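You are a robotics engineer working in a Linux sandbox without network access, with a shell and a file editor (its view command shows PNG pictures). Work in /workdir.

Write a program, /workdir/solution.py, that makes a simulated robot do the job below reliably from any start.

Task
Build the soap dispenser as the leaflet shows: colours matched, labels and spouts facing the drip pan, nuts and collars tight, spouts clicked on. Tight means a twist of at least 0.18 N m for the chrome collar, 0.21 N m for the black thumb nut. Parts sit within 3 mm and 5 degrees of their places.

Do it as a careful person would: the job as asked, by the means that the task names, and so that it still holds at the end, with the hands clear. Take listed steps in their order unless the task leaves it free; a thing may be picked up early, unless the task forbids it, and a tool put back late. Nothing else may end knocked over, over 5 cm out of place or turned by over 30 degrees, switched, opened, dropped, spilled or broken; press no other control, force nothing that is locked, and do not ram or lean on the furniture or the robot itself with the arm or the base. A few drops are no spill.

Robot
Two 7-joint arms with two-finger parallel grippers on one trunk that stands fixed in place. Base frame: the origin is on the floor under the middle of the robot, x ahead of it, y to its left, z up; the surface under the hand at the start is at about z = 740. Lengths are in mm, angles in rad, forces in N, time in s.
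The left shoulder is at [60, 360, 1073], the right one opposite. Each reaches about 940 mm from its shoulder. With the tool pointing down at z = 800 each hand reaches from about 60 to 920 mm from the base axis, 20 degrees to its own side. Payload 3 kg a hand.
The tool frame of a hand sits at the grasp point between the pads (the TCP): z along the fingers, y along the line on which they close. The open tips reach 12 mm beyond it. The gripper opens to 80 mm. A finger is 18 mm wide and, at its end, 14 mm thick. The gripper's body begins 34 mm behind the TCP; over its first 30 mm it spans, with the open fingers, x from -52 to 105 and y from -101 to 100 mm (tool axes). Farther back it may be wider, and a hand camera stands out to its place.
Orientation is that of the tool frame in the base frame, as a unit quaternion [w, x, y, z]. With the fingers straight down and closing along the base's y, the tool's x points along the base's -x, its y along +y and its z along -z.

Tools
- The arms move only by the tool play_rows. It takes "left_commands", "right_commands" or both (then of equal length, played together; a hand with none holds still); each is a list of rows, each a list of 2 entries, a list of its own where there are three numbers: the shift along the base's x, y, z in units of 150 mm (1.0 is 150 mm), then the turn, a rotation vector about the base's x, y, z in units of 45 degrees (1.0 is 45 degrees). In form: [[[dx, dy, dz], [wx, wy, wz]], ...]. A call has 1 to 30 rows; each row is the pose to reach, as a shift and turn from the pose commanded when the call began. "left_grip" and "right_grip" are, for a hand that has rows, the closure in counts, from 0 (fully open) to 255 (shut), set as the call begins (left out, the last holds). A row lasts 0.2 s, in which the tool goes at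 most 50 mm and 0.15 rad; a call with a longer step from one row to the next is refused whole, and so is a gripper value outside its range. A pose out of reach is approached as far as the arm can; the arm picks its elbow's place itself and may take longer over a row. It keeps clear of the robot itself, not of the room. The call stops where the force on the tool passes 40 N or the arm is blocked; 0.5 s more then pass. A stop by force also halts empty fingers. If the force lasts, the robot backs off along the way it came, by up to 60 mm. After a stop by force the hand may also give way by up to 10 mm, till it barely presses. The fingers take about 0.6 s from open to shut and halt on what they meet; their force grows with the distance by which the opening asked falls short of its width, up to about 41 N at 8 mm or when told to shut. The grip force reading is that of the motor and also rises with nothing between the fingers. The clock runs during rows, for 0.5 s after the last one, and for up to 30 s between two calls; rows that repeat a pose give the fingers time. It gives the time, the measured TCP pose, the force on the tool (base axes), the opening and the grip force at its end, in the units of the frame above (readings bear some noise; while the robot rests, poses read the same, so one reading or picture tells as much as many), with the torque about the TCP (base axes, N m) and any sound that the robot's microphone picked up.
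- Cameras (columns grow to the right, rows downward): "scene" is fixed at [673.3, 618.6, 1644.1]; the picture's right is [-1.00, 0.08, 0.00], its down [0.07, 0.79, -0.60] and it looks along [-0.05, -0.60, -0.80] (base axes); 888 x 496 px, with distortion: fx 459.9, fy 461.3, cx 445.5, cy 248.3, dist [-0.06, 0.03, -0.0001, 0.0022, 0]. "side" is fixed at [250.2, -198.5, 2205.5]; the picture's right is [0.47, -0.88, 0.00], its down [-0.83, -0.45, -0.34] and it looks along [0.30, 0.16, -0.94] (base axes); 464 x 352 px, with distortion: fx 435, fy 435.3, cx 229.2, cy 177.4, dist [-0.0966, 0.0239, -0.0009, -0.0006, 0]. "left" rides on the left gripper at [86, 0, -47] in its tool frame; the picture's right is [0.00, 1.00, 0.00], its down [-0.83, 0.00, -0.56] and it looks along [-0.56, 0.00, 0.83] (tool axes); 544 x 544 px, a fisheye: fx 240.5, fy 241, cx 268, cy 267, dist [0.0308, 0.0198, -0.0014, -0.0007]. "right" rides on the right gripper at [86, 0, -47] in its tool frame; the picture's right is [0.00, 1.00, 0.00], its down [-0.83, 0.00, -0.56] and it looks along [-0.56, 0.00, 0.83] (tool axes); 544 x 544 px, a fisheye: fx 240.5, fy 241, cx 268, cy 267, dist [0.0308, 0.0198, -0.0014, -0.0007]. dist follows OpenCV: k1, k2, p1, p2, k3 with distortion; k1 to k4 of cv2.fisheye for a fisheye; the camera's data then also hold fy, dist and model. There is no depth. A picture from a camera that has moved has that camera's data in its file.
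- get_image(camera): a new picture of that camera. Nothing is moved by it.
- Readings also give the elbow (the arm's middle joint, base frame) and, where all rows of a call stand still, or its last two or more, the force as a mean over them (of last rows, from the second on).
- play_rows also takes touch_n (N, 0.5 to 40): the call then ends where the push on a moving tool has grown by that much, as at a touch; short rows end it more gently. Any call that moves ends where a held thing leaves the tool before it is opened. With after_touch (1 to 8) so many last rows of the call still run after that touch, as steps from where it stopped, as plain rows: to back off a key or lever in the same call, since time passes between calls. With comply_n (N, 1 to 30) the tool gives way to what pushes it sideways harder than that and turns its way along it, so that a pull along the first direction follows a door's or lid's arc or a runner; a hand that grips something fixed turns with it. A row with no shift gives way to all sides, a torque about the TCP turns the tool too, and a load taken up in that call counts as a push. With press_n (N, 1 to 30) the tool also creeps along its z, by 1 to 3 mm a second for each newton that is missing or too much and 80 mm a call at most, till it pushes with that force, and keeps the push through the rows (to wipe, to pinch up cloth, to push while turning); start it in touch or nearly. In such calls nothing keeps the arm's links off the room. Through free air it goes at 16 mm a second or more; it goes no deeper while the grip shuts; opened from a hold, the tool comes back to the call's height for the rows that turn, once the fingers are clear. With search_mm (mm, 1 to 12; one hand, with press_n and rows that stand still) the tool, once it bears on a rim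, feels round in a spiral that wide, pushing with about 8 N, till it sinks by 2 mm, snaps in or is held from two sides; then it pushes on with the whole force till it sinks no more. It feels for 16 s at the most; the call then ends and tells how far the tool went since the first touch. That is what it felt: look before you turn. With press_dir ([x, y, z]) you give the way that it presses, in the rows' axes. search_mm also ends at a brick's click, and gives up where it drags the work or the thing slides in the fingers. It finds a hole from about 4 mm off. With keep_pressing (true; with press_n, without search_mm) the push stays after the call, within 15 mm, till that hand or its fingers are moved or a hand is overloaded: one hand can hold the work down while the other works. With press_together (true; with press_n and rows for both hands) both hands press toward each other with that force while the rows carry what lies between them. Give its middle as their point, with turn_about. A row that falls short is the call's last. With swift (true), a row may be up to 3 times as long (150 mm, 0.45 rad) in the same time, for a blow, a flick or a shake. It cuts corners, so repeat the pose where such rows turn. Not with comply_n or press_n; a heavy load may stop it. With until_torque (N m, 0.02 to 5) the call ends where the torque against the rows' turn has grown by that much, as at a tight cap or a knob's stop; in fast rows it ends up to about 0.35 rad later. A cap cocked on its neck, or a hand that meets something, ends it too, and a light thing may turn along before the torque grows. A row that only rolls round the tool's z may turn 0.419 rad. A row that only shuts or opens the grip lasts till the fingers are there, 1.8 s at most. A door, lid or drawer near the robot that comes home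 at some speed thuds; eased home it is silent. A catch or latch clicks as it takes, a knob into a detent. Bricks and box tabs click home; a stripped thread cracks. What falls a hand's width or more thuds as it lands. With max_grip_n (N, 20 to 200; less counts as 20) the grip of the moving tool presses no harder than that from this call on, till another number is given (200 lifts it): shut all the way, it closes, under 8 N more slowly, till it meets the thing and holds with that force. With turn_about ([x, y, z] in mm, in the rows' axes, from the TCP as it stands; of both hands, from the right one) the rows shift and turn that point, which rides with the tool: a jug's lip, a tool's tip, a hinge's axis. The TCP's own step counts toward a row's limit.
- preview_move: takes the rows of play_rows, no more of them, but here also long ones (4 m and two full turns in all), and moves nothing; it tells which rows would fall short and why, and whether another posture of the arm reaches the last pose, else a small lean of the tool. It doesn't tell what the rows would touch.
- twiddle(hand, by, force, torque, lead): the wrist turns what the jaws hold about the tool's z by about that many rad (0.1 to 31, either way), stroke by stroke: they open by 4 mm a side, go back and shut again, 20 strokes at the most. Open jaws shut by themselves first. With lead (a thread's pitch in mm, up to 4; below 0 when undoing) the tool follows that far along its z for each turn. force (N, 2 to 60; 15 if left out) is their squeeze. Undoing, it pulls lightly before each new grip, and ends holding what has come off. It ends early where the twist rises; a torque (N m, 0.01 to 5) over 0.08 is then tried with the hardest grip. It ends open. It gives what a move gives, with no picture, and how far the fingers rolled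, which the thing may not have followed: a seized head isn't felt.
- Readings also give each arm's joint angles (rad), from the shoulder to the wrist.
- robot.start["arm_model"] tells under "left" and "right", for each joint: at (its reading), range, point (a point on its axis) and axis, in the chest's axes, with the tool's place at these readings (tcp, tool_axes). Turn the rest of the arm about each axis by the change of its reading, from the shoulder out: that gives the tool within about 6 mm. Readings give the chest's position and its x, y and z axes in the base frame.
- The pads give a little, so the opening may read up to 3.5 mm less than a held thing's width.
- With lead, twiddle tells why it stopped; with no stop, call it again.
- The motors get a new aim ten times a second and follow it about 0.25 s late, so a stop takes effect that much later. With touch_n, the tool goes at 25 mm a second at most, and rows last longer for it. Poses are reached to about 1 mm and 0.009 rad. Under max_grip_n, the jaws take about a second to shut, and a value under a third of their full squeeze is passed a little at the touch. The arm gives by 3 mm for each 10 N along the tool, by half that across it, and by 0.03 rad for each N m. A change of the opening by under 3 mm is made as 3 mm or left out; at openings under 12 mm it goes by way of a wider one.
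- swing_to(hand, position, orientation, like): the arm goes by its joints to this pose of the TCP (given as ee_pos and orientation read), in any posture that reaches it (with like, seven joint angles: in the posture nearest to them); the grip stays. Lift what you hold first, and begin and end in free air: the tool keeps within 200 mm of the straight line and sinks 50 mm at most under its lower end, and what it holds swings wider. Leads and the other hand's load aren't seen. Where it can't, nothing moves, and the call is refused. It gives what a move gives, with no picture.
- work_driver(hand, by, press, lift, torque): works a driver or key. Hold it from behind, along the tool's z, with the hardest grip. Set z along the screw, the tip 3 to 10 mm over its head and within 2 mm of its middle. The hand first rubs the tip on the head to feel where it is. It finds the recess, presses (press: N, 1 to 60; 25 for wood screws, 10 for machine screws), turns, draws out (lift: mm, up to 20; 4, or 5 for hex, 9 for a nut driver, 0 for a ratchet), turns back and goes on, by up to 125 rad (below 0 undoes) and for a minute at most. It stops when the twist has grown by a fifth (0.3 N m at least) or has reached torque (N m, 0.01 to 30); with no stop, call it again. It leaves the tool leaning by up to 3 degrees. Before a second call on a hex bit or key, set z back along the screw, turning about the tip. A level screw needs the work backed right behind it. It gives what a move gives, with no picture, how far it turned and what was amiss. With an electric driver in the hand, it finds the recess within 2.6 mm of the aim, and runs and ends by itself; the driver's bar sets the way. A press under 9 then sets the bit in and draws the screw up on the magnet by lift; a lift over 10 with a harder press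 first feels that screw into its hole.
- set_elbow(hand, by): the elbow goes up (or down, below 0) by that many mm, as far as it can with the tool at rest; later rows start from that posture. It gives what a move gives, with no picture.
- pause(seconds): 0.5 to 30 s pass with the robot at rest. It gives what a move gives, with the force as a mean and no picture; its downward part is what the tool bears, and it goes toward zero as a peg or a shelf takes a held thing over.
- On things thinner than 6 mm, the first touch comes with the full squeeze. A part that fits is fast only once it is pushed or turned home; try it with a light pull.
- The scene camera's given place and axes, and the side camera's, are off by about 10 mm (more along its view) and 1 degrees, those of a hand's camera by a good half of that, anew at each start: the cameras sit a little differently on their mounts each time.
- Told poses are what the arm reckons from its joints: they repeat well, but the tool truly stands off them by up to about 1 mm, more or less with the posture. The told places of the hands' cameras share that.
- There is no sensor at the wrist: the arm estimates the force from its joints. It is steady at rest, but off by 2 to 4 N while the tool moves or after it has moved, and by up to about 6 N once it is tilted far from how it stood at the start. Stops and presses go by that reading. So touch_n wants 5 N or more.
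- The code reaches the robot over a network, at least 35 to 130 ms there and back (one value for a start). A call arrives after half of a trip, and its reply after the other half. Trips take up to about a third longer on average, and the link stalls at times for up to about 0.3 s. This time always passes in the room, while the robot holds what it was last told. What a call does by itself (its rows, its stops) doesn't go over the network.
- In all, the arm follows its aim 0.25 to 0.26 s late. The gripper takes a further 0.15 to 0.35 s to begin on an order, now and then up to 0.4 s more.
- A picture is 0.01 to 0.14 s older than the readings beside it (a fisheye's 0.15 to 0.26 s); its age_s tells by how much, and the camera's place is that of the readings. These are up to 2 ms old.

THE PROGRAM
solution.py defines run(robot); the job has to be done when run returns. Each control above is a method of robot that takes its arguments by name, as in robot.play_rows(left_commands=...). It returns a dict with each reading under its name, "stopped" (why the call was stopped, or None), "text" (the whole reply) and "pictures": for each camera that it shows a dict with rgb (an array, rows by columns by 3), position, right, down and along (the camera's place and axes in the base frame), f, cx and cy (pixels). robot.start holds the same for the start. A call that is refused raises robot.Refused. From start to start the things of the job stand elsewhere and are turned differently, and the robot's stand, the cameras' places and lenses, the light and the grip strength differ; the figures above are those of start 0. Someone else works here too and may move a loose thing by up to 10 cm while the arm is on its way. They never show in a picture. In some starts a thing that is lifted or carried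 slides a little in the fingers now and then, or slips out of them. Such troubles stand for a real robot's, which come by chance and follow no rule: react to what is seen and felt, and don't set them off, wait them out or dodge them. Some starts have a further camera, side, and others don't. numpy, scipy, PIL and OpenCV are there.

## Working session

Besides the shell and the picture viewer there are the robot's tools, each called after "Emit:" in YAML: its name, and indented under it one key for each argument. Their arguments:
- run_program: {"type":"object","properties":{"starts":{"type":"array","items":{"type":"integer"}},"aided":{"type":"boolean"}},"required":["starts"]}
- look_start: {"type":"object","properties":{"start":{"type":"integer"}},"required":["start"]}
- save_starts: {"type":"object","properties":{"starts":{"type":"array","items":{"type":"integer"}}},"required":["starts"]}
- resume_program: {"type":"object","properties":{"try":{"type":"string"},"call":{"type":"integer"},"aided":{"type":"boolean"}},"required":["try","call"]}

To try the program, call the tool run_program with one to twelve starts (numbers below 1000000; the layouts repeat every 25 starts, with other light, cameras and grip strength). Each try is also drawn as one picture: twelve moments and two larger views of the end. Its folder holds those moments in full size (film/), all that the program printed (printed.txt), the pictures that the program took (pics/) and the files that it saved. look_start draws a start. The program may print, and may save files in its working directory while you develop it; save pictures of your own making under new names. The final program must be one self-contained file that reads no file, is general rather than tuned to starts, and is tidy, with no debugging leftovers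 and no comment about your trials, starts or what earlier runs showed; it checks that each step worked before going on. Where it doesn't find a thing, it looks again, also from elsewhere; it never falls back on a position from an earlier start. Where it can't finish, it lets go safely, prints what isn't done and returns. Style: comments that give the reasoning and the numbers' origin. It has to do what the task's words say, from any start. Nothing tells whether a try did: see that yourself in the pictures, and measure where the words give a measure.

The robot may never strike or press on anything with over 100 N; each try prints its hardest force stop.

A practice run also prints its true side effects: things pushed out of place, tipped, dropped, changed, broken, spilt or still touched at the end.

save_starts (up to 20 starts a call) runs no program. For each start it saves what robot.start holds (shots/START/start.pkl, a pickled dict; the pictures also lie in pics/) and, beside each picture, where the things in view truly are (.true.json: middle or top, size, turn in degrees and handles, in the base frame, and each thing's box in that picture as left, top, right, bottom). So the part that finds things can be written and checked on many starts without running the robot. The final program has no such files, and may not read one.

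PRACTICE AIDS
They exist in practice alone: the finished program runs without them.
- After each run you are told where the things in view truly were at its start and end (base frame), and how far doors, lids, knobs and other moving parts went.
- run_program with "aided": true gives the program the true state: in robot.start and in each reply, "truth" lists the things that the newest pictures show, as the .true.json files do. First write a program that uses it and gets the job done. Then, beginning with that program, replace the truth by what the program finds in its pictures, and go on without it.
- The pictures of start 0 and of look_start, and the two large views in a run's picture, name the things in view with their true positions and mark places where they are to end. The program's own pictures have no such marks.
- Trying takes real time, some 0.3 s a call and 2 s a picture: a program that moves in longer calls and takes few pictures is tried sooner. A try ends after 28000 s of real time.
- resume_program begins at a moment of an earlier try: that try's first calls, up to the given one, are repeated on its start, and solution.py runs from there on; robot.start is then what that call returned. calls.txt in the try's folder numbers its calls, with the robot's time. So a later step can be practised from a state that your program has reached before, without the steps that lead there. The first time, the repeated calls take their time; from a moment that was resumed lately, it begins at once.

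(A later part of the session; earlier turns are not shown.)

```bash
cd /workdir && sed -n 40,260p src/10_geometry.py && cat src/20_parts.py
```

```text
    return pose(axes=Rotation.from_rotvec(unit(axis) * np.radians(degrees)).as_matrix())


def inverse(T):
    return pose(-T[:3, :3].T @ T[:3, 3], T[:3, :3].T)


def place(T, points):
    return np.asarray(points, float) @ T[:3, :3].T + T[:3, 3]


def about(point, T):
    """The motion T, with its turn taken about a point instead of the origin."""
    return shift(point) @ T @ shift(-np.asarray(point, float))


def screw(step):
    """The pose for a shift (mm) and a rotation vector (rad), given as six numbers."""
    return pose(step[:3], Rotation.from_rotvec(step[3:6]).as_matrix())


def rotation_vector(T):
    return Rotation.from_matrix(T[:3, :3]).as_rotvec()


def unscrew(T):
    return np.r_[T[:3, 3], rotation_vector(T)]


def angle_between(a, b):
    return np.degrees(np.arccos(np.clip(unit(a) @ unit(b), -1, 1)))


def swing(a, b):
    """The shortest turn that takes direction a to direction b."""
    axis = np.cross(a, b)
    if np.linalg.norm(axis) < 1e-9:
        axis = np.cross(a, X if abs(unit(a)[0]) < 0.9 else Y)
    return turn(axis, angle_between(a, b))


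def apart(A, B):
    """How far two poses differ: (mm, degrees)."""
    return np.linalg.norm(A[:3, 3] - B[:3, 3]), np.degrees(np.linalg.norm(rotation_vector(inverse(A) @ B)))


def heading(v):
    return np.degrees(np.arctan2(v[1], v[0]))


def wrap(degrees):
    return (degrees + 180) % 360 - 180


class Solids:
    """Boxes and cylinders (round about their z). They hide things and stand in the hand's way."""

    def __init__(self, frames=(), halves=(), rounds=(), fillets=()):
        self.frames = np.array(frames, float).reshape(-1, 4, 4)
        self.halves = np.array(halves, float).reshape(-1, 3)
        self.rounds = np.array(rounds, bool)
        self.fillets = np.array(fillets, float)

    def __add__(self, other):
        return Solids(*(np.concatenate([getattr(self, k), getattr(other, k)])
                        for k in ("frames", "halves", "rounds", "fillets")))

    def at(self, T):
        return Solids(T @ self.frames, self.halves, self.rounds, self.fillets)

    def only(self, keep):
        return Solids(self.frames[keep], self.halves[keep], self.rounds[keep], self.fillets[keep])

    def local(self, points):
        return (points[None] - self.frames[:, None, :3, 3]) @ self.frames[:, :3, :3]

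    def distance(self, points):
        """For each point, the distance to the nearest solid; below 0 inside one."""
        if not len(self.frames) or not len(points):
            return np.full(len(points), 1e3)
        p = np.abs(self.local(points))
        q = p - self.halves[:, None]
        r = self.rounds
        q[r, :, 0] = np.hypot(p[r, :, 0], p[r, :, 1]) - self.halves[r, :1]
        q[r, :, 1] = -1e3
        outside = np.sqrt((np.maximum(q, 0) ** 2).sum(-1))
        return (outside + np.minimum(q.max(-1), 0)).min(0)

    def cut(self, points, ends, grow):
        """Where the ways from the points to the ends enter and leave each solid, from 0 to 1."""
        half = np.maximum(self.halves + np.reshape(grow, (-1, 1)), 0.05)[:, None]
        a = self.local(points)
        d = self.local(ends) - a
        d[np.abs(d) < 1e-9] = 1e-9
        t0, t1 = (-half - a) / d, (half - a) / d
        enter, leave = np.minimum(t0, t1).max(-1), np.maximum(t0, t1).min(-1)
        r = self.rounds
        if r.any():
            aa, dd = a[r, :, :2], d[r, :, :2]
            qa, qb = (dd * dd).sum(-1), (aa * dd).sum(-1)
            disc = qb * qb - qa * ((aa * aa).sum(-1) - half[r, :, 0] ** 2)
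            root = np.sqrt(np.maximum(disc, 0))
            enter[r] = np.where(disc > 0, np.maximum(enter[r], (-qb - root) / qa), np.inf)
            leave[r] = np.minimum(leave[r], (-qb + root) / qa)
        return enter, leave

    def hide(self, points, eye, grow=0.0):
        """Which of the points cannot be seen from the eye."""
        if not len(self.frames) or not len(points):
            return np.zeros(len(points), bool)
        # Only solids near the bundle of sight lines need the exact test.
        middle = points.mean(0)
        to_eye = eye - middle
        centres = self.frames[:, :3, 3] - middle
        along = np.clip(centres @ to_eye / (to_eye @ to_eye), 0, 1)
        off = np.linalg.norm(centres - along[:, None] * to_eye, axis=1)
        spread = np.linalg.norm(points - middle, axis=1).max()
        near = self.only(off < spread + np.linalg.norm(self.halves, axis=1) + abs(grow))
        # A solid shrinks by a little more than its fillet takes off a corner (0.3 r), so that it
        # does not hide its own edges.
        enter, leave = near.cut(points, eye[None], grow - 0.2 - 0.32 * near.fillets)
        return ((enter < leave) & (leave > 0) & (enter < 1)).any(0)

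    def skin(self, spacing):
        """Points spread over the solids' surfaces."""
        out = []
        for frame, half, is_round in zip(self.frames, self.halves, self.rounds):
            axes = [np.linspace(-h, h, int(np.ceil(2 * h / spacing)) + 1) for h in half]
            if is_round:
                rings = [(half[0], z) for z in axes[2]]
                rings += [(r, z) for r in np.arange(0, half[0] - 1, spacing) for z in (-half[2], half[2])]
                for r, z in rings:
                    a = np.linspace(0, 2 * np.pi, int(2 * np.pi * r / spacing) + 4, endpoint=False)
                    out.append(place(frame, np.stack([r * np.cos(a), r * np.sin(a), z + 0 * a], 1)))
            else:
                p = np.stack(np.meshgrid(*axes), -1).reshape(-1, 3)
                out.append(place(frame, p[(np.abs(p) > half - 1e-6).any(1)]))
        return np.concatenate(out) if out else np.zeros((0, 3))


class Shape:
    """A part's model: points along the edges that pictures show, and the solids it is made of.

    Each edge point has a tangent, the normals of the two faces that meet there, and a radius by
    which the edge is rounded. The side of a cylinder is its axis with that radius and no faces.
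    """

    def __init__(self, spacing=2.5):
        self.spacing = spacing
        self.edges = np.zeros((0, 14))
        self.solids = Solids()

    def add(self, points, tangent, face1, face2, radius=0.0, crease=True):
        n = len(points)
        columns = [np.broadcast_to(c, (n, 3)) for c in (points, tangent, face1, face2)]
        self.edges = np.vstack([self.edges, np.column_stack(columns + [np.full(n, radius), np.full(n, crease)])])

    def line(self, a, b, face1, face2, radius=0.0, crease=True):
        a, b = np.array(a, float), np.array(b, float)
        n = max(1, int(np.linalg.norm(b - a) / self.spacing + 0.537))
        self.add(a + np.outer((np.arange(n) + 0.5) / n, b - a), unit(b - a), face1, face2, radius, crease)

    def ring(self, radius, z, up, outward=1, fillet=0.0, centre=(0, 0), crease=True):
        """The rim of a cylinder's end (facing up or down), or of a hole in it (outward = -1)."""
        n = max(10, int(2 * np.pi * radius / self.spacing + 0.537))
        a = (np.arange(n) + 0.5) * 2 * np.pi / n
        out = np.stack([np.cos(a), np.sin(a), 0 * a], 1)
        self.add(out * (radius - outward * fillet) + [*centre, z - up * fillet], np.cross(Z, out),
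                 outward * out, up * Z, fillet, crease)

    def block(self, low, high, fillet=0.0, frame=np.eye(4), is_round=False):
        low, high = np.array(low, float), np.array(high, float)
        self.solids += Solids([frame @ shift((low + high) / 2)], [(high - low) / 2], [is_round], [fillet])

    def box(self, low, high, fillet=0.0, frame=np.eye(4), crease=True, foot=True, solid=True):
        if solid:
            self.block(low, high, fillet, frame)
        inner = np.array([np.add(low, fillet), np.subtract(high, fillet)], float)
        for k, i, j in itertools.product(range(3), range(2), range(2)):
            u, v = (k + 1) % 3, (k + 2) % 3
            ends = inner.copy()
            ends[:, u], ends[:, v] = inner[i, u], inner[j, v]
            if foot or ends[1, 2] > inner[0, 2]:
                self.line(*place(frame, ends), (2 * i - 1) * frame[:3, u], (2 * j - 1) * frame[:3, v], fillet, crease)

    def cylinder(self, radius, z0, z1, fillet=0.0, centre=(0, 0), ends=(-1, 1), sides=True):
        cx, cy = centre
        self.block((cx - radius, cy - radius, z0), (cx + radius, cy + radius, z1), fillet, is_round=True)
        for up in ends:
            self.ring(radius, z1 if up > 0 else z0, up, 1, fillet, centre)
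        if sides:
            bottom, top = (cx, cy, z0 + fillet), (cx, cy, z1 - fillet)
            self.line(bottom, top, 0 * Z, 0 * Z, radius)
            self.line(top, bottom, 0 * Z, 0 * Z, radius)

    def join(self, other, T):
        e = other.edges
        turned = [e[:, k:k + 3] @ T[:3, :3].T for k in (3, 6, 9)]
        self.edges = np.vstack([self.edges, np.column_stack([place(T, e[:, :3]), *turned, e[:, 12:]])])
        self.solids += other.solids.at(T)

    def contour(self, T, eye):
        """The edges that face the eye: points, tangents, outward normals, and which are outline."""
        e = self.edges
        points, tangent, face1, face2, radius = e[:, :3], e[:, 3:6], e[:, 6:9], e[:, 9:12], e[:, 12:13]
        sight = place(inverse(T), eye) - points
        across = sight - tangent * (sight * tangent).sum(1, keepdims=True)
        side = unit(np.cross(tangent, sight))
        both = face1 + face2
        side[(side * both).sum(1) < 0] *= -1
        front1, front2 = (face1 * sight).sum(1) > 0, (face2 * sight).sum(1) > 0
        outline = (front1 != front2) | ~both.any(1)
        # A rounded edge shows where the sight line grazes it.
        sine = np.minimum(radius / np.linalg.norm(across, axis=1, keepdims=True), 0.9)
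        grazed = side * np.sqrt(1 - sine ** 2) + unit(across) * sine
        points = points + radius * np.where(outline[:, None], grazed, unit(both))
        keep = outline | (front1 & front2 & (e[:, 13] > 0))
        R = T[:3, :3]
        return place(T, points[keep]), tangent[keep] @ R.T, side[keep] @ R.T, outline[keep], np.flatnonzero(keep)


# --------------------------------------------------------------------------------------------
# The kit. Sizes were measured in close-up pictures. A part's frame has z up and x away from the
# drip pan, as it sits in the dispenser.
# --------------------------------------------------------------------------------------------

TABLE, MAT = 740.0, 8.0                    # the table's height (from the task), the mat's thickness
PITCH, POSTS = 72.0, 130.0                 # from the middle pocket to the next, and to a post
POCKETS = {"green": PITCH, "orange": 0.0, "purple": -PITCH}      # as on the leaflet

# Where the kit's holders keep its parts, in the mat's frame.
HOLDERS = {"bar": [(123, 0, 12)], "tile": [(-120, y, 0) for y in (205, 275, 345)], "pump": [(110, y, 94) for y in (-230, -285, -340)]}

# Rows of points on a flask's label and on a tile's lettering; and the four turns that leave the
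# part's outline as it is, but not its label.
LABELS = {"flask": (np.array([[(-24.5, y, z) for y in np.linspace(-10, 10, 7)] for z in np.linspace(38, 71, 9)]),
                    np.array([turn(Z, 90 * k) for k in range(4)])),
          "tile": (np.array([[(-2.0, y, z) for y in np.linspace(-16, 16, 33)] for z in (17, 18, 19)]),
                   np.array([np.eye(4)] + [about((0, 0, 14), turn(axis, 180)) for axis in (Z, X, Y)]))}

# Shifts (x, y) by which many of a part's edges fit again: the bar's holes, the grid's bars, the rims at the ends.
REPEATS = {"bar": [(0, PITCH)], "grid": [(9, 0), (0, 3)], "pan": [(0, 3)]}

# By how much a threaded part turns and sinks till it is tight, the thread's pitch, the TCP's height over
# the tight part (the pads then cover it from first to last), its width, and the twist asked for (N m).
THREADS = {"nut": types.SimpleNamespace(turn=2200, sink=9.4, pitch=1.5, height=16, width=27, twist=0.21),
           "collar": types.SimpleNamespace(turn=730, sink=5.5, pitch=2.75, height=18, width=34, twist=0.18)}


def hand_solids(gap):
    """The gripper in its tool frame: fingers (the first four solids), body, camera and wrist."""
    s = Shape()
    for side in (np.eye(4), turn(Z, 180)):
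        s.block((-9, gap / 2, -7), (9, gap / 2 + 14.5, 12.25), frame=side)
        s.block((-10.5, gap / 2 + 1, -36), (10.5, gap / 2 + 26, -7), frame=side)
    s.block((-22, -102, -110), (22, 102, -34))
    s.block((-52, -17, -78), (-22, 17, -42))
    s.block((-45, -45, -210), (45, 45, -105), is_round=True)
    s.block((22, -17, -80), (105, 17, -47))
    return s.solids


def pads_shape():
    """The outline of the two black pads at full opening, as the hand's camera sees it."""
    s = Shape(1)
    for side in (1, -1):
        corners = np.array([(8.8, 43, 9.5), (8.8, 49.6, 9.5), (8.8, 49.6, -4.95),
                            (-10.35, 49.6, -4.95), (-10.35, 43, -4.95)]) * (1, side, 1)
        for a, b in zip(corners, corners[1:]):
            s.line(a + unit(b - a), b - unit(b - a), X - Z, Z - X)
    return s


def mat_shape():
    s = Shape(12)
    s.box((-160, -390, -MAT), (160, 390, 0), foot=False)
    return s


def bench_shape():
    """In the mat's frame: the table, the mat, and what is fixed on and beside it."""
    s = Shape()
    s.block((-194, -594, -60), (420, 594, -MAT))
    s.block((-160, -390, -MAT), (160, 390, 0))
    s.block((90, -368, 90), (130, -202, 94))                     # the pump rack
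    for y in (-368, -206):
        s.block((90, y, 0), (130, y + 4, 90))
    for y in (205, 275, 345):                                    # tile holders
        s.block((-125, y - 25, 0), (-115, y + 25, 9))
    for y in (-100, 100):                                        # the bar's rests
        s.block((105, y - 5, 0), (141, y + 5, 12))
    for y in (-215, -280, -345):                                 # pegs
        s.block((22, y - 3, 0), (28, y + 3, 9), is_round=True)
    s.block((72, 426, -MAT), (360, 610, 70))                     # the tub of cloths
    s.block((95, 440, 70), (330, 595, 85))
    s.block((-600, -700, -60), (-165, -605, 600))                # the wall to the robot's right
    return s


def leaflet_shape():
    """An A3 sheet on a stand that slopes by 60 degrees, with 10 mm to spare at each side."""
    s = Shape(12)
    s.box((0, -220, -5), (305, 220, 1), frame=turn(Y, -60))
    s.block((-5, -220, 0), (5, 220, 8))
    return s


def base_shape():
    s = Shape(5)
    s.box((-100.4, -146.2, -12), (31.1, 146.2, 0), 1, crease=False)
    for y in POCKETS.values():
        for k in range(4):
            wall = shift(0, y, 0) @ turn(Z, 90 * k)
            s.block((25, -27.6, 0), (27.6, 27.6, 20.5), frame=wall)      # its flared lip shows no sharp edge
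        for x in (-40, -32):                                     # the walls of the tile's slot
            s.block((x, y - 25, 0), (x + 2, y + 25, 10))
    for k, (u, v) in enumerate([(24.5, 96), (96, 24.5)] * 2):                    # the rim round the pan
        s.block((u, -v, 0), (u + 2, v, 5), frame=shift(-70, 0, 0) @ turn(Z, 90 * k))
    for y in (-POSTS, POSTS):
        s.spacing = 4
        s.cylinder(8, 0, 90, centre=(0, y), ends=(1,))
        s.spacing = 2
        s.cylinder(4, 90, 107, 0.5, centre=(0, y), ends=(1,))
    return s


def bar_shape():
    s = Shape(5)
    s.box((-21, -145, 0), (21, 145, 5), 0.3, solid=False)
    s.spacing = 3
    for y in POCKETS.values():
        s.ring(13, 5, 1, -1, centre=(0, y))
    for y in (-POSTS, POSTS):
        s.ring(4.2, 5, 1, -1, centre=(0, y))
    for x in (-21, 13):
        s.block((x, -145, 0), (x + 8, 145, 5))
    for y0, y1 in ((-145, -85.5), (-58.5, -13.5), (13.5, 58.5), (85.5, 145)):
        s.block((-13, y0, 0), (13, y1, 5))
    return s


def pan_shape():
    """Its short ends have their points closer together: they alone tell where it is along its length."""
    s = Shape()
    s.block((-23.5, -95, 0), (23.5, 95, 4), 1)
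    for k, (u, v) in enumerate([(23.5, 95), (95, 23.5)] * 2):
        R, s.spacing = turn(Z, 90 * k), 2 if k % 2 else 4
        s.block((u - 2.5, -v, 0), (u, v, 14), 1, R)
        for x, z, side, up, radius in ((u - 1, 13.2, X, Z, 1), (u - 1, 1, X, -Z, 1), (u - 2.5, 14.2, -X, Z, 0)):
            s.line(place(R, (x, 5.5 - v, z)), place(R, (x, v - 5.5, z)), place(R, side), up, radius, crease=not radius)
    return s


def grid_shape():
    s = Shape(6)
    for x in np.linspace(-18, 18, 5):
        s.box((x - 1.5, -87, 0), (x + 1.5, 87, 8), foot=abs(x) > 17)
    s.spacing = 2
    for y in (-91, -2, 87):
        s.box((-19.5, y, 0), (19.5, y + 4, 8), foot=y != -2)
    s.box((-2, -12, 8), (2, 12, 20), foot=False)
    return s


def tile_shape():
    s = Shape(2)
    s.box((-2, -22, 0), (2, 22, 28), 0.5, crease=False)
    return s


def flask_shape():
    """Its corners, its foot and its shoulder are each rounded by another radius."""
    s = Shape(3)
    s.block((-24, -24, 0), (24, 24, 90), 5)
    for R in (turn(Z, 90 * k) for k in range(4)):
        for a, b, face, radius in (((17, 17, 3), (17, 17, 84), Y, 7), ((22, -17, 2), (22, 17, 2), -Z, 2), ((19, -17, 85), (19, 17, 85), Z, 5)):
            s.line(place(R, a), place(R, b), place(R, X), place(R, face), radius, crease=False)
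    s.spacing = 2
    s.cylinder(12, 90, 111, 0.7, ends=(1,))
    s.ring(8.5, 111, 1, -1)
    return s


def pump_shape():
    """The origin is under the flange."""
    s = Shape(1.5)
    s.cylinder(4, 11, 31, 0.5, ends=(1,))
    s.cylinder(7, 2, 11, 0.5, ends=(1,))
    s.cylinder(12, 0, 2, 0.3)
    s.spacing = 3
    s.cylinder(7.5, -26, 0, ends=(-1,))
    s.cylinder(2.5, -90, -26, ends=())
    return s


class CollarShape(Shape):
    """Chrome shows only where it mirrors the room and not the mat, which is on the face that is up.
    Where that is its round side, the room is drawn out into streaks along the axis."""

    def __init__(self):
        super().__init__(2)
        self.block((-17, -17, 0), (17, 17, 17), 1, is_round=True)
        self.ring(16, 18, 1)
        self.ring(7.6, 18, 1, -1)
        self.flipped, self.lying = Shape(2), Shape(2)
        self.flipped.ring(16.5, 0, -1)
        self.flipped.ring(14, 0, -1, -1)
        self.lying.ring(14, 0, -1, -1)
        self.lying.ring(8, 18, 1, -1)
        for k, out in enumerate(np.array([turn(Z, 7.5 * k)[:3, 0] for k in range(48)])):
            self.lying.add(16.7 * out + np.outer((0, 18), Z), np.cross(Z, out), out, out)
            if k % 2:
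                self.lying.line(17 * out + 3 * Z, 17 * out + 15 * Z, out, out)

    def contour(self, T, eye):
        return (super() if T[2, 2] > 0.6 else self.flipped if T[2, 2] < -0.6 else self.lying).contour(T, eye)


def nut_shape():
    """A knurled disc on a hub."""
    s = Shape(2)
    s.cylinder(8.7, 0, 4, ends=(-1,))
    s.cylinder(13.1, 4, 16.2, 0.5)
    s.ring(4.2, 16.2, 1, -1)
    s.ring(4.2, 0, -1, -1)
    return s


def spout_shape():
    s = Shape(2)
    s.cylinder(11.5, 0, 23.2, 1)
    s.ring(4.5, 0, -1, -1)
    s.box((-57.5, -3.8, -3.3), (-10, 3.8, 3.3), 0.7, shift(0, 0, 19.2) @ turn(Y, -4.2), crease=False)
    return s


class Kind:
    """What is known of a kind of part.

    entry: how far over its place it can first catch on a rim. fold: in how many turns about z it
    is the same part (0: in any turn); looks: the same for its outline alone. lying: the turns that
    bring it to rest in other ways than upright. seen: the evidence that it has to reach, which is
    more than other things of the kit give for its shape.
    """

    def __init__(self, name, shape, entry=0.0, fold=1, looks=None, tone=None, lying=(), seen=0.3):
        self.name, self.shape, self.entry, self.fold, self.tone, self.seen = name, shape, entry, fold, tone, seen
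        self.looks = fold if looks is None else looks
        self.label, self.likes = LABELS.get(name, (None, np.eye(4)[None]))
        self.repeats = [shift(k * x, k * y, 0) for x, y in REPEATS.get(name, ()) for k in (1, -1)]
        self.skin = shape.solids.skin(3 if np.ptp(shape.edges[:, :3]) < 350 else 40)
        self.middle = (self.skin.min(0) + self.skin.max(0)) / 2
        self.radius = np.linalg.norm(self.skin - self.middle, axis=1).max()
        self.rests = [self.resting(R) for R in (np.eye(4), *lying)]
        self.stands = name not in ("tile", "pump")               # these need a holder to stay upright
        # Outside its holder a pump can only lie, but a tile that drops straight may stay on its edge.
        self.unheld = {"tile": self.rests[:3], "pump": self.rests[1:]}.get(name, self.rests)

    def resting(self, R):
        """The pose that is turned so and has its lowest point at height 0."""
        return shift(0, 0, -place(R, self.skin)[:, 2].min()) @ R

    def nearest_rest(self, T):
        """The way of resting that is nearest to a pose, be it turned about its z to a like outline."""
        spins = np.arange(self.looks) * 360 / self.looks if self.looks else [heading(T[2]) - 90]
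        return max((rest @ turn(Z, -spin) for rest in self.rests for spin in spins), key=lambda rest: rest[2, :3] @ T[2, :3])

    def levelled(self, T):
        """The pose, tipped about the part's middle onto its nearest side."""
        return about(place(T, self.middle), swing((T @ inverse(self.nearest_rest(T)))[:3, 2], Z)) @ T


KINDS = {kind.name: kind for kind in (
    Kind("leaflet", leaflet_shape()),
    Kind("base", base_shape()),
    Kind("pan", pan_shape(), 5, 2, seen=0.55),
    Kind("grid", grid_shape(), 10.5, 2, seen=0.37),
    Kind("tile", tile_shape(), 8, 1, 2, lying=[turn(Y, 90), turn(Y, -90), turn(Y, 180)], seen=0.38),
    Kind("flask", flask_shape(), 21, 1, 4, lying=[turn(X, 90)]),
    Kind("bar", bar_shape(), 21, 2, seen=0.5),
    Kind("nut", nut_shape(), 3.5, 0, tone="black", lying=[turn(X, 90), turn(X, 180)]),
    Kind("pump", pump_shape(), 26, 0, lying=[turn(X, 84)], seen=0.42),
    Kind("collar", CollarShape(), 9, 0, lying=[turn(X, 90), turn(X, 180)], seen=0.5),
    # On its side a spout rests on its cylinder and the tip of its arm; upside down, on its top.
    Kind("spout", spout_shape(), 11, lying=[turn(Y, -8) @ turn(X, 90), turn(Y, -8) @ turn(X, -90), turn(X, 180)]))}
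```

```bash
cd /workdir && cat src/30_vision.py src/32_search.py
```

```text
# --------------------------------------------------------------------------------------------
# Seeing: pictures of the hand cameras, and fitting models to the edges in them.
# --------------------------------------------------------------------------------------------

# Hue (degrees), how far from it still counts, and the least saturation.
HUES = {"teal": (178, 24, 0.16), "orange": (28, 13, 0.36), "green": (128, 27, 0.22), "purple": (272, 35, 0.2)}
TONES = [*HUES, "black"]


def sample(image, uv):
    uv = np.asarray(uv, np.float32)
    return cv2.remap(image, uv[..., 0], uv[..., 1], cv2.INTER_LINEAR)


class Camera:
    """What is learnt about a hand's camera: how it sits on its mount, how far its arm stands off
    the told poses, and its colour cast."""

    def __init__(self):
        self.nominal, self.mount, self.drift, self.whites = None, np.eye(4), np.eye(4), []

    def balance(self, rgb):
        """Scale the colours so that the table, the largest pale thing in view, is a neutral 180."""
        pixels = rgb[::6, ::6].reshape(-1, 3).astype(np.float32)
        pale = pixels[pixels.min(1) > np.percentile(pixels.min(1), 88)]
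        if len(self.whites) < 9:                                 # close-ups show too little table
            self.whites.append(np.median(pale, axis=0))
        return rgb * (180 / np.median(self.whites, axis=0)).astype(np.float32)


class View:
    """One picture of a fisheye camera."""

    def __init__(self, picture, camera, tool, gap):
        # The camera is rigid with the tool, so its place follows from the tool's: the fingers and
        # what they hold then always stand at the same place in the picture.
        if camera.nominal is None:
            axes = Rotation.from_matrix(np.transpose([picture[k] for k in ("right", "down", "along")]))
            camera.nominal = inverse(tool) @ pose(picture["position"], axes.as_matrix())
        self.told, self.camera = tool @ camera.nominal, camera
        self.focal, self.centre = np.array([picture["f"], picture["fy"]]), np.array([picture["cx"], picture["cy"]])
        self.dist = [*picture["dist"][::-1], 1]
        self.tool, self.hand = tool, hand_solids(gap).only(slice(0, 5)).at(tool)
        self.image = cv2.GaussianBlur(camera.balance(picture["rgb"]), (0, 0), 0.6)
        # Most of a picture is smooth, so the median step between pixels is the grain.
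        middle = self.image[100:300, 100:440]
        self.grain = max(float(np.median(np.linalg.norm(np.diff(middle, axis=0), axis=-1))), 1.5)
        hue, saturation, value = cv2.split(cv2.cvtColor(cv2.GaussianBlur(self.image, (0, 0), 0.8), cv2.COLOR_RGB2HSV))
        tones = [np.clip((spread - np.abs(wrap(hue - middle))) / 8 + 0.5, 0, 1)
                 * np.clip((saturation - least) / 0.1 + 0.5, 0, 1) * np.clip(value / 15 - 1, 0, 1)
                 for middle, spread, least in HUES.values()]
        tones.append(np.clip((85 - value) / 25, 0, 1) * np.clip((0.35 - saturation) / 0.1, 0, 1))
        self.tones = {name: (255 * t).astype(np.uint8) for name, t in zip(TONES, tones)}

    def moved(self, tool):
        """The same camera with its open hand at another pose, to tell what it would see there."""
        view = copy.copy(self)
        view.told, view.hand = tool @ self.camera.nominal, hand_solids(80).only(slice(0, 5)).at(tool)
        return view

    @property
    def T(self):
        return self.camera.drift @ self.told @ self.camera.mount

    @property
    def eye(self):
        return self.T[:3, 3]

    def project(self, points):
        c = place(inverse(self.T), points)
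        r = np.hypot(c[..., 0], c[..., 1]) + 1e-9
        angle = np.arctan2(r, c[..., 2])
        scale = angle * np.polyval(self.dist, np.minimum(angle, 1.6) ** 2) / r
        return c[..., :2] * scale[..., None] * self.focal + self.centre

    def rays(self, uv):
        """Sight lines in the camera's own axes."""
        q = (uv - self.centre) / self.focal
        angle = bent = np.linalg.norm(q, axis=-1, keepdims=True) + 1e-12
        for _ in range(6):
            angle = bent / np.polyval(self.dist, angle ** 2)
        return np.concatenate([q * np.sin(angle) / bent, np.cos(angle)], -1)

    def sees(self, points, margin=1.5):
        """Which points lie inside the picture's circle and are not behind the hand."""
        uv = self.project(points)
        size = np.array(self.image.shape[1::-1])
        inside = (np.linalg.norm(uv - self.centre, axis=-1) < 1.18 * self.focal[0]) & ((uv > 5) & (uv < size - 6)).all(-1)
        inside[inside] = ~self.hand.hide(points[inside], self.eye, margin)
        return inside

    def contour(self, shape, T, others):
        """The shape's visible edge points, with their pixels, directions there and outward normals.
        The other solids may hide it; None says that nothing does, not even the hand."""
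        points, tangent, outward, outline, _ = shape.contour(T, self.eye)
        keep = np.ones(len(points), bool)
        if others is not None:
            keep = self.sees(points)
            keep[keep] = ~(shape.solids.at(T) + others).hide(points[keep], self.eye)
        points, uv = points[keep], self.project(points[keep])
        along = self.project(points + 0.3 * tangent[keep]) - uv
        # An edge seen end on has many points in few pixels: they count for less.
        weight = np.minimum(np.linalg.norm(along, axis=1) / 0.3, 1)
        along = unit(along)
        across = np.stack([-along[:, 1], along[:, 0]], 1)
        across[((self.project(points + 0.3 * outward[keep]) - uv) * across).sum(1) < 0] *= -1
        return points, uv, along, across, outline[keep], weight

    def match(self, shape, T, others, reach, tone=None):
        """Look across each model edge for an edge in the picture, within reach (pixels).

        Returns the model points, the planes through the eye and the edges found (as normals in
        the camera's axes), and weights. With a tone, only edges where that tone ends count.
        """
        points, uv, along, across, outline, weight = self.contour(shape, T, others)
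        if not len(points):
            return points, points, weight
        steps = np.arange(-reach - 1, reach + 1.01, 0.5)
        image = self.image if tone is None else self.tones[tone]
        profile = sum(sample(image, uv[:, None] + across[:, None] * steps[:, None] + k * along[:, None])
                      .astype(np.float32) for k in (-1.5, 0, 1.5)) / 3
        fall = profile[:, :-2] - profile[:, 2:]
        slope = np.linalg.norm(fall, axis=-1) / self.grain if tone is None else fall * outline[:, None] / 8
        peak = (slope[:, 1:-1] >= slope[:, 2:]) & (slope[:, 1:-1] > slope[:, :-2]) & (slope[:, 1:-1] > 1.5)
        merit = peak * np.clip(slope[:, 1:-1], 0, 16) ** 0.7 * np.exp(-0.5 * (steps[2:-2] / (0.6 * reach)) ** 2)
        i = np.flatnonzero(peak.any(1))
        j = merit[i].argmax(1) + 1
        before, at, after = slope[i, j - 1], slope[i, j], slope[i, j + 1]
        found = uv[i] + across[i] * (steps[j + 1] + 0.25 * (before - after) / (before - 2 * at + after - 1e-6))[:, None]
        planes = unit(np.cross(self.rays(found), self.rays(found + 0.5 * along[i])))
        return points[i], planes, weight[i] * np.minimum(at / 6, 1)

    def residuals(self, points, planes):
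        """Pixels between model points and the edges found, and how these change with a small
        screw motion of the points in the base frame, and of the camera in its own."""
        local = place(inverse(self.T), points)
        normal = planes * self.focal[0] / np.linalg.norm(local, axis=1, keepdims=True)
        world = normal @ self.T[:3, :3].T
        return (local * normal).sum(1), np.hstack([world, np.cross(points, world)]), -np.hstack([normal, np.cross(local, normal)])

    def evidence(self, shape, T, others, tone=None):
        """How well the picture bears the shape out: (sum of agreement, sum of weights).

        An edge that runs the model's way counts up to +1, one across it -1, so that clutter gives 0.
        """
        points, uv, along, across, outline, weight = self.contour(shape, T, others)
        if not len(points):
            return 0.0, 0.0
        spots = uv[:, None] + across[:, None] * np.array([-0.6, 0, 0.6])[:, None]
        a, b = (((sample(self.image, spots + 0.7 * d[:, None]) - sample(self.image, spots - 0.7 * d[:, None])) ** 2)
                .sum(-1).mean(-1) for d in (across, along))
        agreement = (a - b) / (a + b + (4 * self.grain) ** 2)
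        if tone:
            inside = sample(self.tones[tone], uv[:, None] + across[:, None] * np.array([-2.5, -1.2, 2.0])[:, None]) / 255
            agreement *= np.where(outline, inside[:, :2].max(1), inside.max(1))
        weight = weight * (200 / np.linalg.norm(points - self.eye, axis=1)) ** 2
        return float(agreement @ weight), float(weight.sum())


def robust_step(residual, slopes, weight, prior, offset, scale):
    """The step that best removes the residuals, with outliers set aside and a prior held to."""
    step = np.zeros(len(offset))
    for _ in range(5):
        w = weight / (1 + ((residual + slopes @ step) / scale) ** 2) ** 2
        step = -np.linalg.solve(slopes.T @ (slopes * w[:, None]) + prior, slopes.T @ (w * residual) + prior @ offset)
    return step


def lever(frame):
    """Turns a small screw motion in the frame's axes, about its origin, into one in the base frame."""
    R, p = frame[:3, :3], frame[:3, 3]
    return np.block([[R, np.cross(p, R.T).T], [np.zeros((3, 3)), R]])


def stiffness(doubt):
    """The prior for doubts given in mm and degrees."""
    return np.diag(1 / np.r_[doubt[:3], np.radians(doubt[3:])] ** 2)


def fit(shape, T, views, others, doubt, frame=None, reaches=(5, 4, 3, 2, 1.5), tone=None):
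    """Refine a pose. The doubt in it is given along and about the axes of the frame."""
    frame = shift(T[:3, 3]) if frame is None else frame
    moved = np.eye(4)
    for reach in reaches:
        now = frame @ moved @ inverse(frame) @ T
        rows = []
        for view in views:
            points, planes, weight = view.match(shape, now, others, reach, tone)
            residual, slopes, _ = view.residuals(points, planes)
            rows.append((residual, slopes @ lever(frame), weight))
        moved = screw(robust_step(*map(np.concatenate, zip(*rows)), stiffness(doubt), unscrew(moved), 0.3 * reach)) @ moved
    return frame @ moved @ inverse(frame) @ T


def calibrate(views, things, others, reaches, tone=None, mounts=True):
    """Fit the cameras' mounts and the arms' drifts together with the places of things that lie flat."""
    cameras = list({view.camera: None for view in views})
    n, m = len(things), len(cameras)
    # The task puts a hand's camera about 6 mm and half a degree off, and the tool 1 mm.
    doubts = ([(50, 50, 1e-3, 1e-3, 1e-3, 20)] * n + [(3, 3, 3, 0.3, 0.3, 0.3)] * m
              + [(0.3, 0.3, 0.3, 0.02, 0.02, 0.02)] * m)
    prior = np.diag(np.concatenate([np.diag(stiffness(d)) for d in doubts]))
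    middle = shift(things[0].T[:3, 3])
    for reach in reaches:
        rows = []
        for (k, thing), view in itertools.product(enumerate(things), views):
            points, planes, weight = view.match(thing.shape, thing.T, others(thing), reach, tone)
            residual, by_motion, by_mount = view.residuals(points, planes)
            slopes, c = np.zeros((len(points), n + 2 * m, 6)), cameras.index(view.camera)
            slopes[:, k] = by_motion @ lever(shift(thing.T[:3, 3]))
            slopes[:, n + c], slopes[:, n + m + c] = by_mount * mounts, -by_motion @ lever(middle)
            rows.append((residual, slopes.reshape(-1, 6 * len(doubts)), weight))
        so_far = ([np.zeros(6)] * n + [unscrew(c.mount) * mounts for c in cameras]
                  + [unscrew(inverse(middle) @ c.drift @ middle) for c in cameras])
        steps = robust_step(*map(np.concatenate, zip(*rows)), prior, np.concatenate(so_far), 0.3 * reach)
        steps = [screw(step) for step in steps.reshape(-1, 6)]
        for thing, step in zip(things, steps):
            thing.T = about(thing.T[:3, 3], step) @ thing.T
        for c, camera in enumerate(cameras):
            camera.mount = camera.mount @ steps[n + c]
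            camera.drift = about(middle[:3, 3], steps[n + m + c]) @ camera.drift


def centre_on_pads(camera, views):
    """Correct a camera's place by its view of the pads, which the arm's own errors don't touch."""
    shifts = []
    for view in views:
        if view.camera is camera:
            tool = camera.drift @ view.tool
            seen = fit(pads_shape(), tool, [view], None, (3, 3, 3, 1e-3, 1e-3, 1e-3), reaches=(8, 6, 4, 3, 2))
            shifts.append((tool - seen)[:3, 3] @ view.T[:3, :3])
    camera.mount = camera.mount @ shift(np.median(shifts, axis=0))


def distance_to(cells):
    """For each cell of a map, how far the nearest of the marked cells is."""
    return cv2.distanceTransform((~cells).astype(np.uint8), cv2.DIST_L2, 5)


class Relief:
    """The height of the topmost solid over each square millimetre of the table."""

    LOW, SIZE = np.array([380, -900]), np.array([800, 1700])

    def __init__(self, solids, under=None):
        self.z = np.zeros(self.SIZE, np.float32) if under is None else under.copy()
        for k, (frame, half) in enumerate(zip(solids.frames, solids.halves)):
            span = np.abs(frame[:2, :3]) @ half + 1
            x, y = (np.arange(*np.clip([int(c - s - low), int(c + s - low) + 2], 0, size))
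                    for c, s, low, size in zip(frame[:2, 3], span, self.LOW, self.SIZE))
            if len(x) and len(y):
                cells = self.z[x[0]:x[-1] + 1, y[0]:y[-1] + 1]
                tops = np.stack(np.meshgrid(x + self.LOW[0], y + self.LOW[1], [2000.0], indexing="ij"), -1).reshape(-1, 3)
                enter, leave = solids.only([k]).cut(tops, tops - 2000 * Z, 0)
                np.maximum(cells, np.where(enter < leave, 2000 * (1 - enter), 0).reshape(cells.shape), out=cells)
        self.widened = {0: self.z}

    def at(self, points, margin=0):
        """The greatest height within the margin of each point; for a margin below 0, the least."""
        if margin not in self.widened:
            disc = cv2.getStructuringElement(cv2.MORPH_ELLIPSE, (2 * abs(margin) + 1,) * 2)
            self.widened[margin] = (cv2.dilate if margin > 0 else cv2.erode)(self.z, disc)
        x, y = (np.clip(points[..., k] - self.LOW[k] + 0.5, 0, self.SIZE[k] - 1).astype(np.int32) for k in (0, 1))
        return self.widened[margin][x, y]


class Layers:
    """The views laid onto surfaces at given heights over the ground, to find things by their top view.

    An edge that truly lies at such a height falls on the same cells in all views, and others don't.
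    A cell holds the edge's strength and its doubled direction as a complex number.
    """

    STEP = 2.0

    def __init__(self, views, low, high, ground):
        self.views, self.low, self.levels = views, np.array(low, float), {}
        self.cells = np.stack(np.meshgrid(*(np.arange(a, b, self.STEP) for a, b in zip(low, high)), [0.0], indexing="ij"), -1)[:, :, 0]
        self.cells[..., 2] = ground(self.cells)
        z = self.cells[..., 2].astype(np.float32)
        self.even = cv2.morphologyEx(z, cv2.MORPH_GRADIENT, np.ones((3, 3))) < 3

    def level(self, height, tone):
        if height not in self.levels:
            size = self.cells.shape[:2]
            edges, tones, total = np.zeros(size, np.complex64), np.zeros((len(TONES), *size), np.float32), np.zeros(size, np.float32)
            for view in self.views:
                first, last = (np.clip((view.eye[:2] + d - self.low) / self.STEP, 0, size).astype(int) for d in ((-480, -380), (480, 380)))
                if (last - first).min() < 8:
                    continue
                window = np.s_[first[0]:last[0], first[1]:last[1]]
                points = self.cells[window] + height * Z
                few = points[2::4, 2::4]
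                distance = np.linalg.norm(view.eye - few, axis=-1)
                weight = view.sees(few.reshape(-1, 3), 4).reshape(distance.shape) * (200 * np.maximum(view.eye[2] - few[..., 2], 0) / distance ** 2) ** 2
                weight = cv2.resize(weight.astype(np.float32), points.shape[1::-1])
                uv = view.project(points).astype(np.float32)
                image = sample(view.image, uv)
                gx, gy = cv2.Sobel(image, -1, 0, 1, scale=0.25), cv2.Sobel(image, -1, 1, 0, scale=0.25)
                xx, yy, xy = (cv2.transform(a * b, np.ones((1, 3))) for a, b in ((gx, gx), (gy, gy), (gx, gy)))
                edges[window] += weight * (xx - yy + 2j * xy) / (xx + yy + (8 * view.grain) ** 2)
                for k, name in enumerate(TONES):
                    tones[k][window] += weight * sample(view.tones[name], uv)
                total[window] += weight
            total += 0.1
            self.levels[height] = edges * self.even / total, (tones / total).astype(np.uint8)
        edges, tones = self.levels[height]
        if tone:
            edges = edges * cv2.dilate(tones[TONES.index(tone)], np.ones((5, 5))) / np.float32(255)
        return [cv2.GaussianBlur(np.ascontiguousarray(c), (0, 0), 0.6) for c in (edges.real, edges.imag)]

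    def find(self, shape, rest, yaws, tone, count, allowed=True):
        """The best places for a shape that rests so, as (score, pose), best first."""
        eye = np.array([3.0, 2.0, 1e4])
        points, tangent, *_ = shape.contour(rest, eye)
        keep = (np.abs(tangent[:, 2]) < 0.5) & ~shape.solids.at(rest).hide(points, eye)
        every = max(1, keep.sum() // 50)
        points, tangent = points[keep][::every], tangent[keep][::every]
        middle = (points.min(0) + points.max(0)) / 2 * [1, 1, 0]
        # Heights are put in steps of 4 mm, and only the five commonest are used.
        heights = 4 * np.round(points[:, 2] / 4)
        values, counts = np.unique(heights, return_counts=True)
        values = values[np.argsort(-counts)[:5]]
        heights = values[np.abs(heights[:, None] - values).argmin(1)]
        pad = int(np.linalg.norm((points - middle)[:, :2], axis=1).max() / self.STEP) + 2
        maps = {h: [np.pad(c, pad) for c in self.level(h, tone)] for h in values}
        n, m = self.even.shape
        best, best_yaw = np.zeros((n, m), np.float32), np.zeros((n, m), np.float32)
        for yaw in yaws:
            score = np.zeros((n, m), np.float32)
            cells = np.round(place(turn(Z, yaw), points - middle)[:, :2] / self.STEP).astype(int) + pad
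            for (i, j), angle, h in zip(cells, 2 * (np.arctan2(tangent[:, 1], tangent[:, 0]) + np.radians(yaw)), heights):
                for layer, factor in zip(maps[h], (-np.cos(angle), -np.sin(angle))):
                    cv2.scaleAdd(layer[i:i + n, j:j + m], factor / len(cells), score, score)
            best_yaw[score > best] = yaw
            np.maximum(best, score, out=best)
        peaks = np.argwhere((best == cv2.dilate(best, np.ones((9, 9)))) & (best > 0.04) & allowed)
        peaks = peaks[np.argsort(-best[tuple(peaks.T)])[:count]]
        floor = ndimage.median_filter(self.cells[..., 2], 3)
        return [(float(best[i, j]), shift(*self.cells[i, j, :2], floor[i, j]) @ turn(Z, best_yaw[i, j]) @ shift(-middle) @ rest)
                for i, j in peaks]


def triangulate(views):
    """Points of print and other texture that two of the views both show."""
    sift, points = cv2.SIFT_create(contrastThreshold=0.02), [np.zeros((0, 3))]
    found = [(view, *sift.detectAndCompute(np.clip(view.image.mean(-1), 0, 255).astype(np.uint8), None)) for view in views]
    for (a, spots_a, marks_a), (b, spots_b, marks_b) in itertools.combinations(found, 2):
        pairs = [m for m, second in cv2.BFMatcher().knnMatch(marks_a, marks_b, 2) if m.distance < 0.8 * second.distance]
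        ray_a = a.rays(np.reshape([spots_a[m.queryIdx].pt for m in pairs], (-1, 2))) @ a.T[:3, :3].T
        ray_b = b.rays(np.reshape([spots_b[m.trainIdx].pt for m in pairs], (-1, 2))) @ b.T[:3, :3].T
        normal, between_eyes = np.cross(ray_a, ray_b), b.eye - a.eye
        sine = np.linalg.norm(normal, axis=1) + 1e-9
        depth = (np.cross(between_eyes, ray_b) * normal).sum(1) / sine ** 2
        # Sight lines have to meet, at a fair angle, and beyond the fingers.
        good = (np.abs(normal @ between_eyes) < 1.5 * sine) & (sine > 0.14) & (depth > 130)
        points.append(a.eye + (ray_a * depth[:, None])[good])
    return np.concatenate(points)
```

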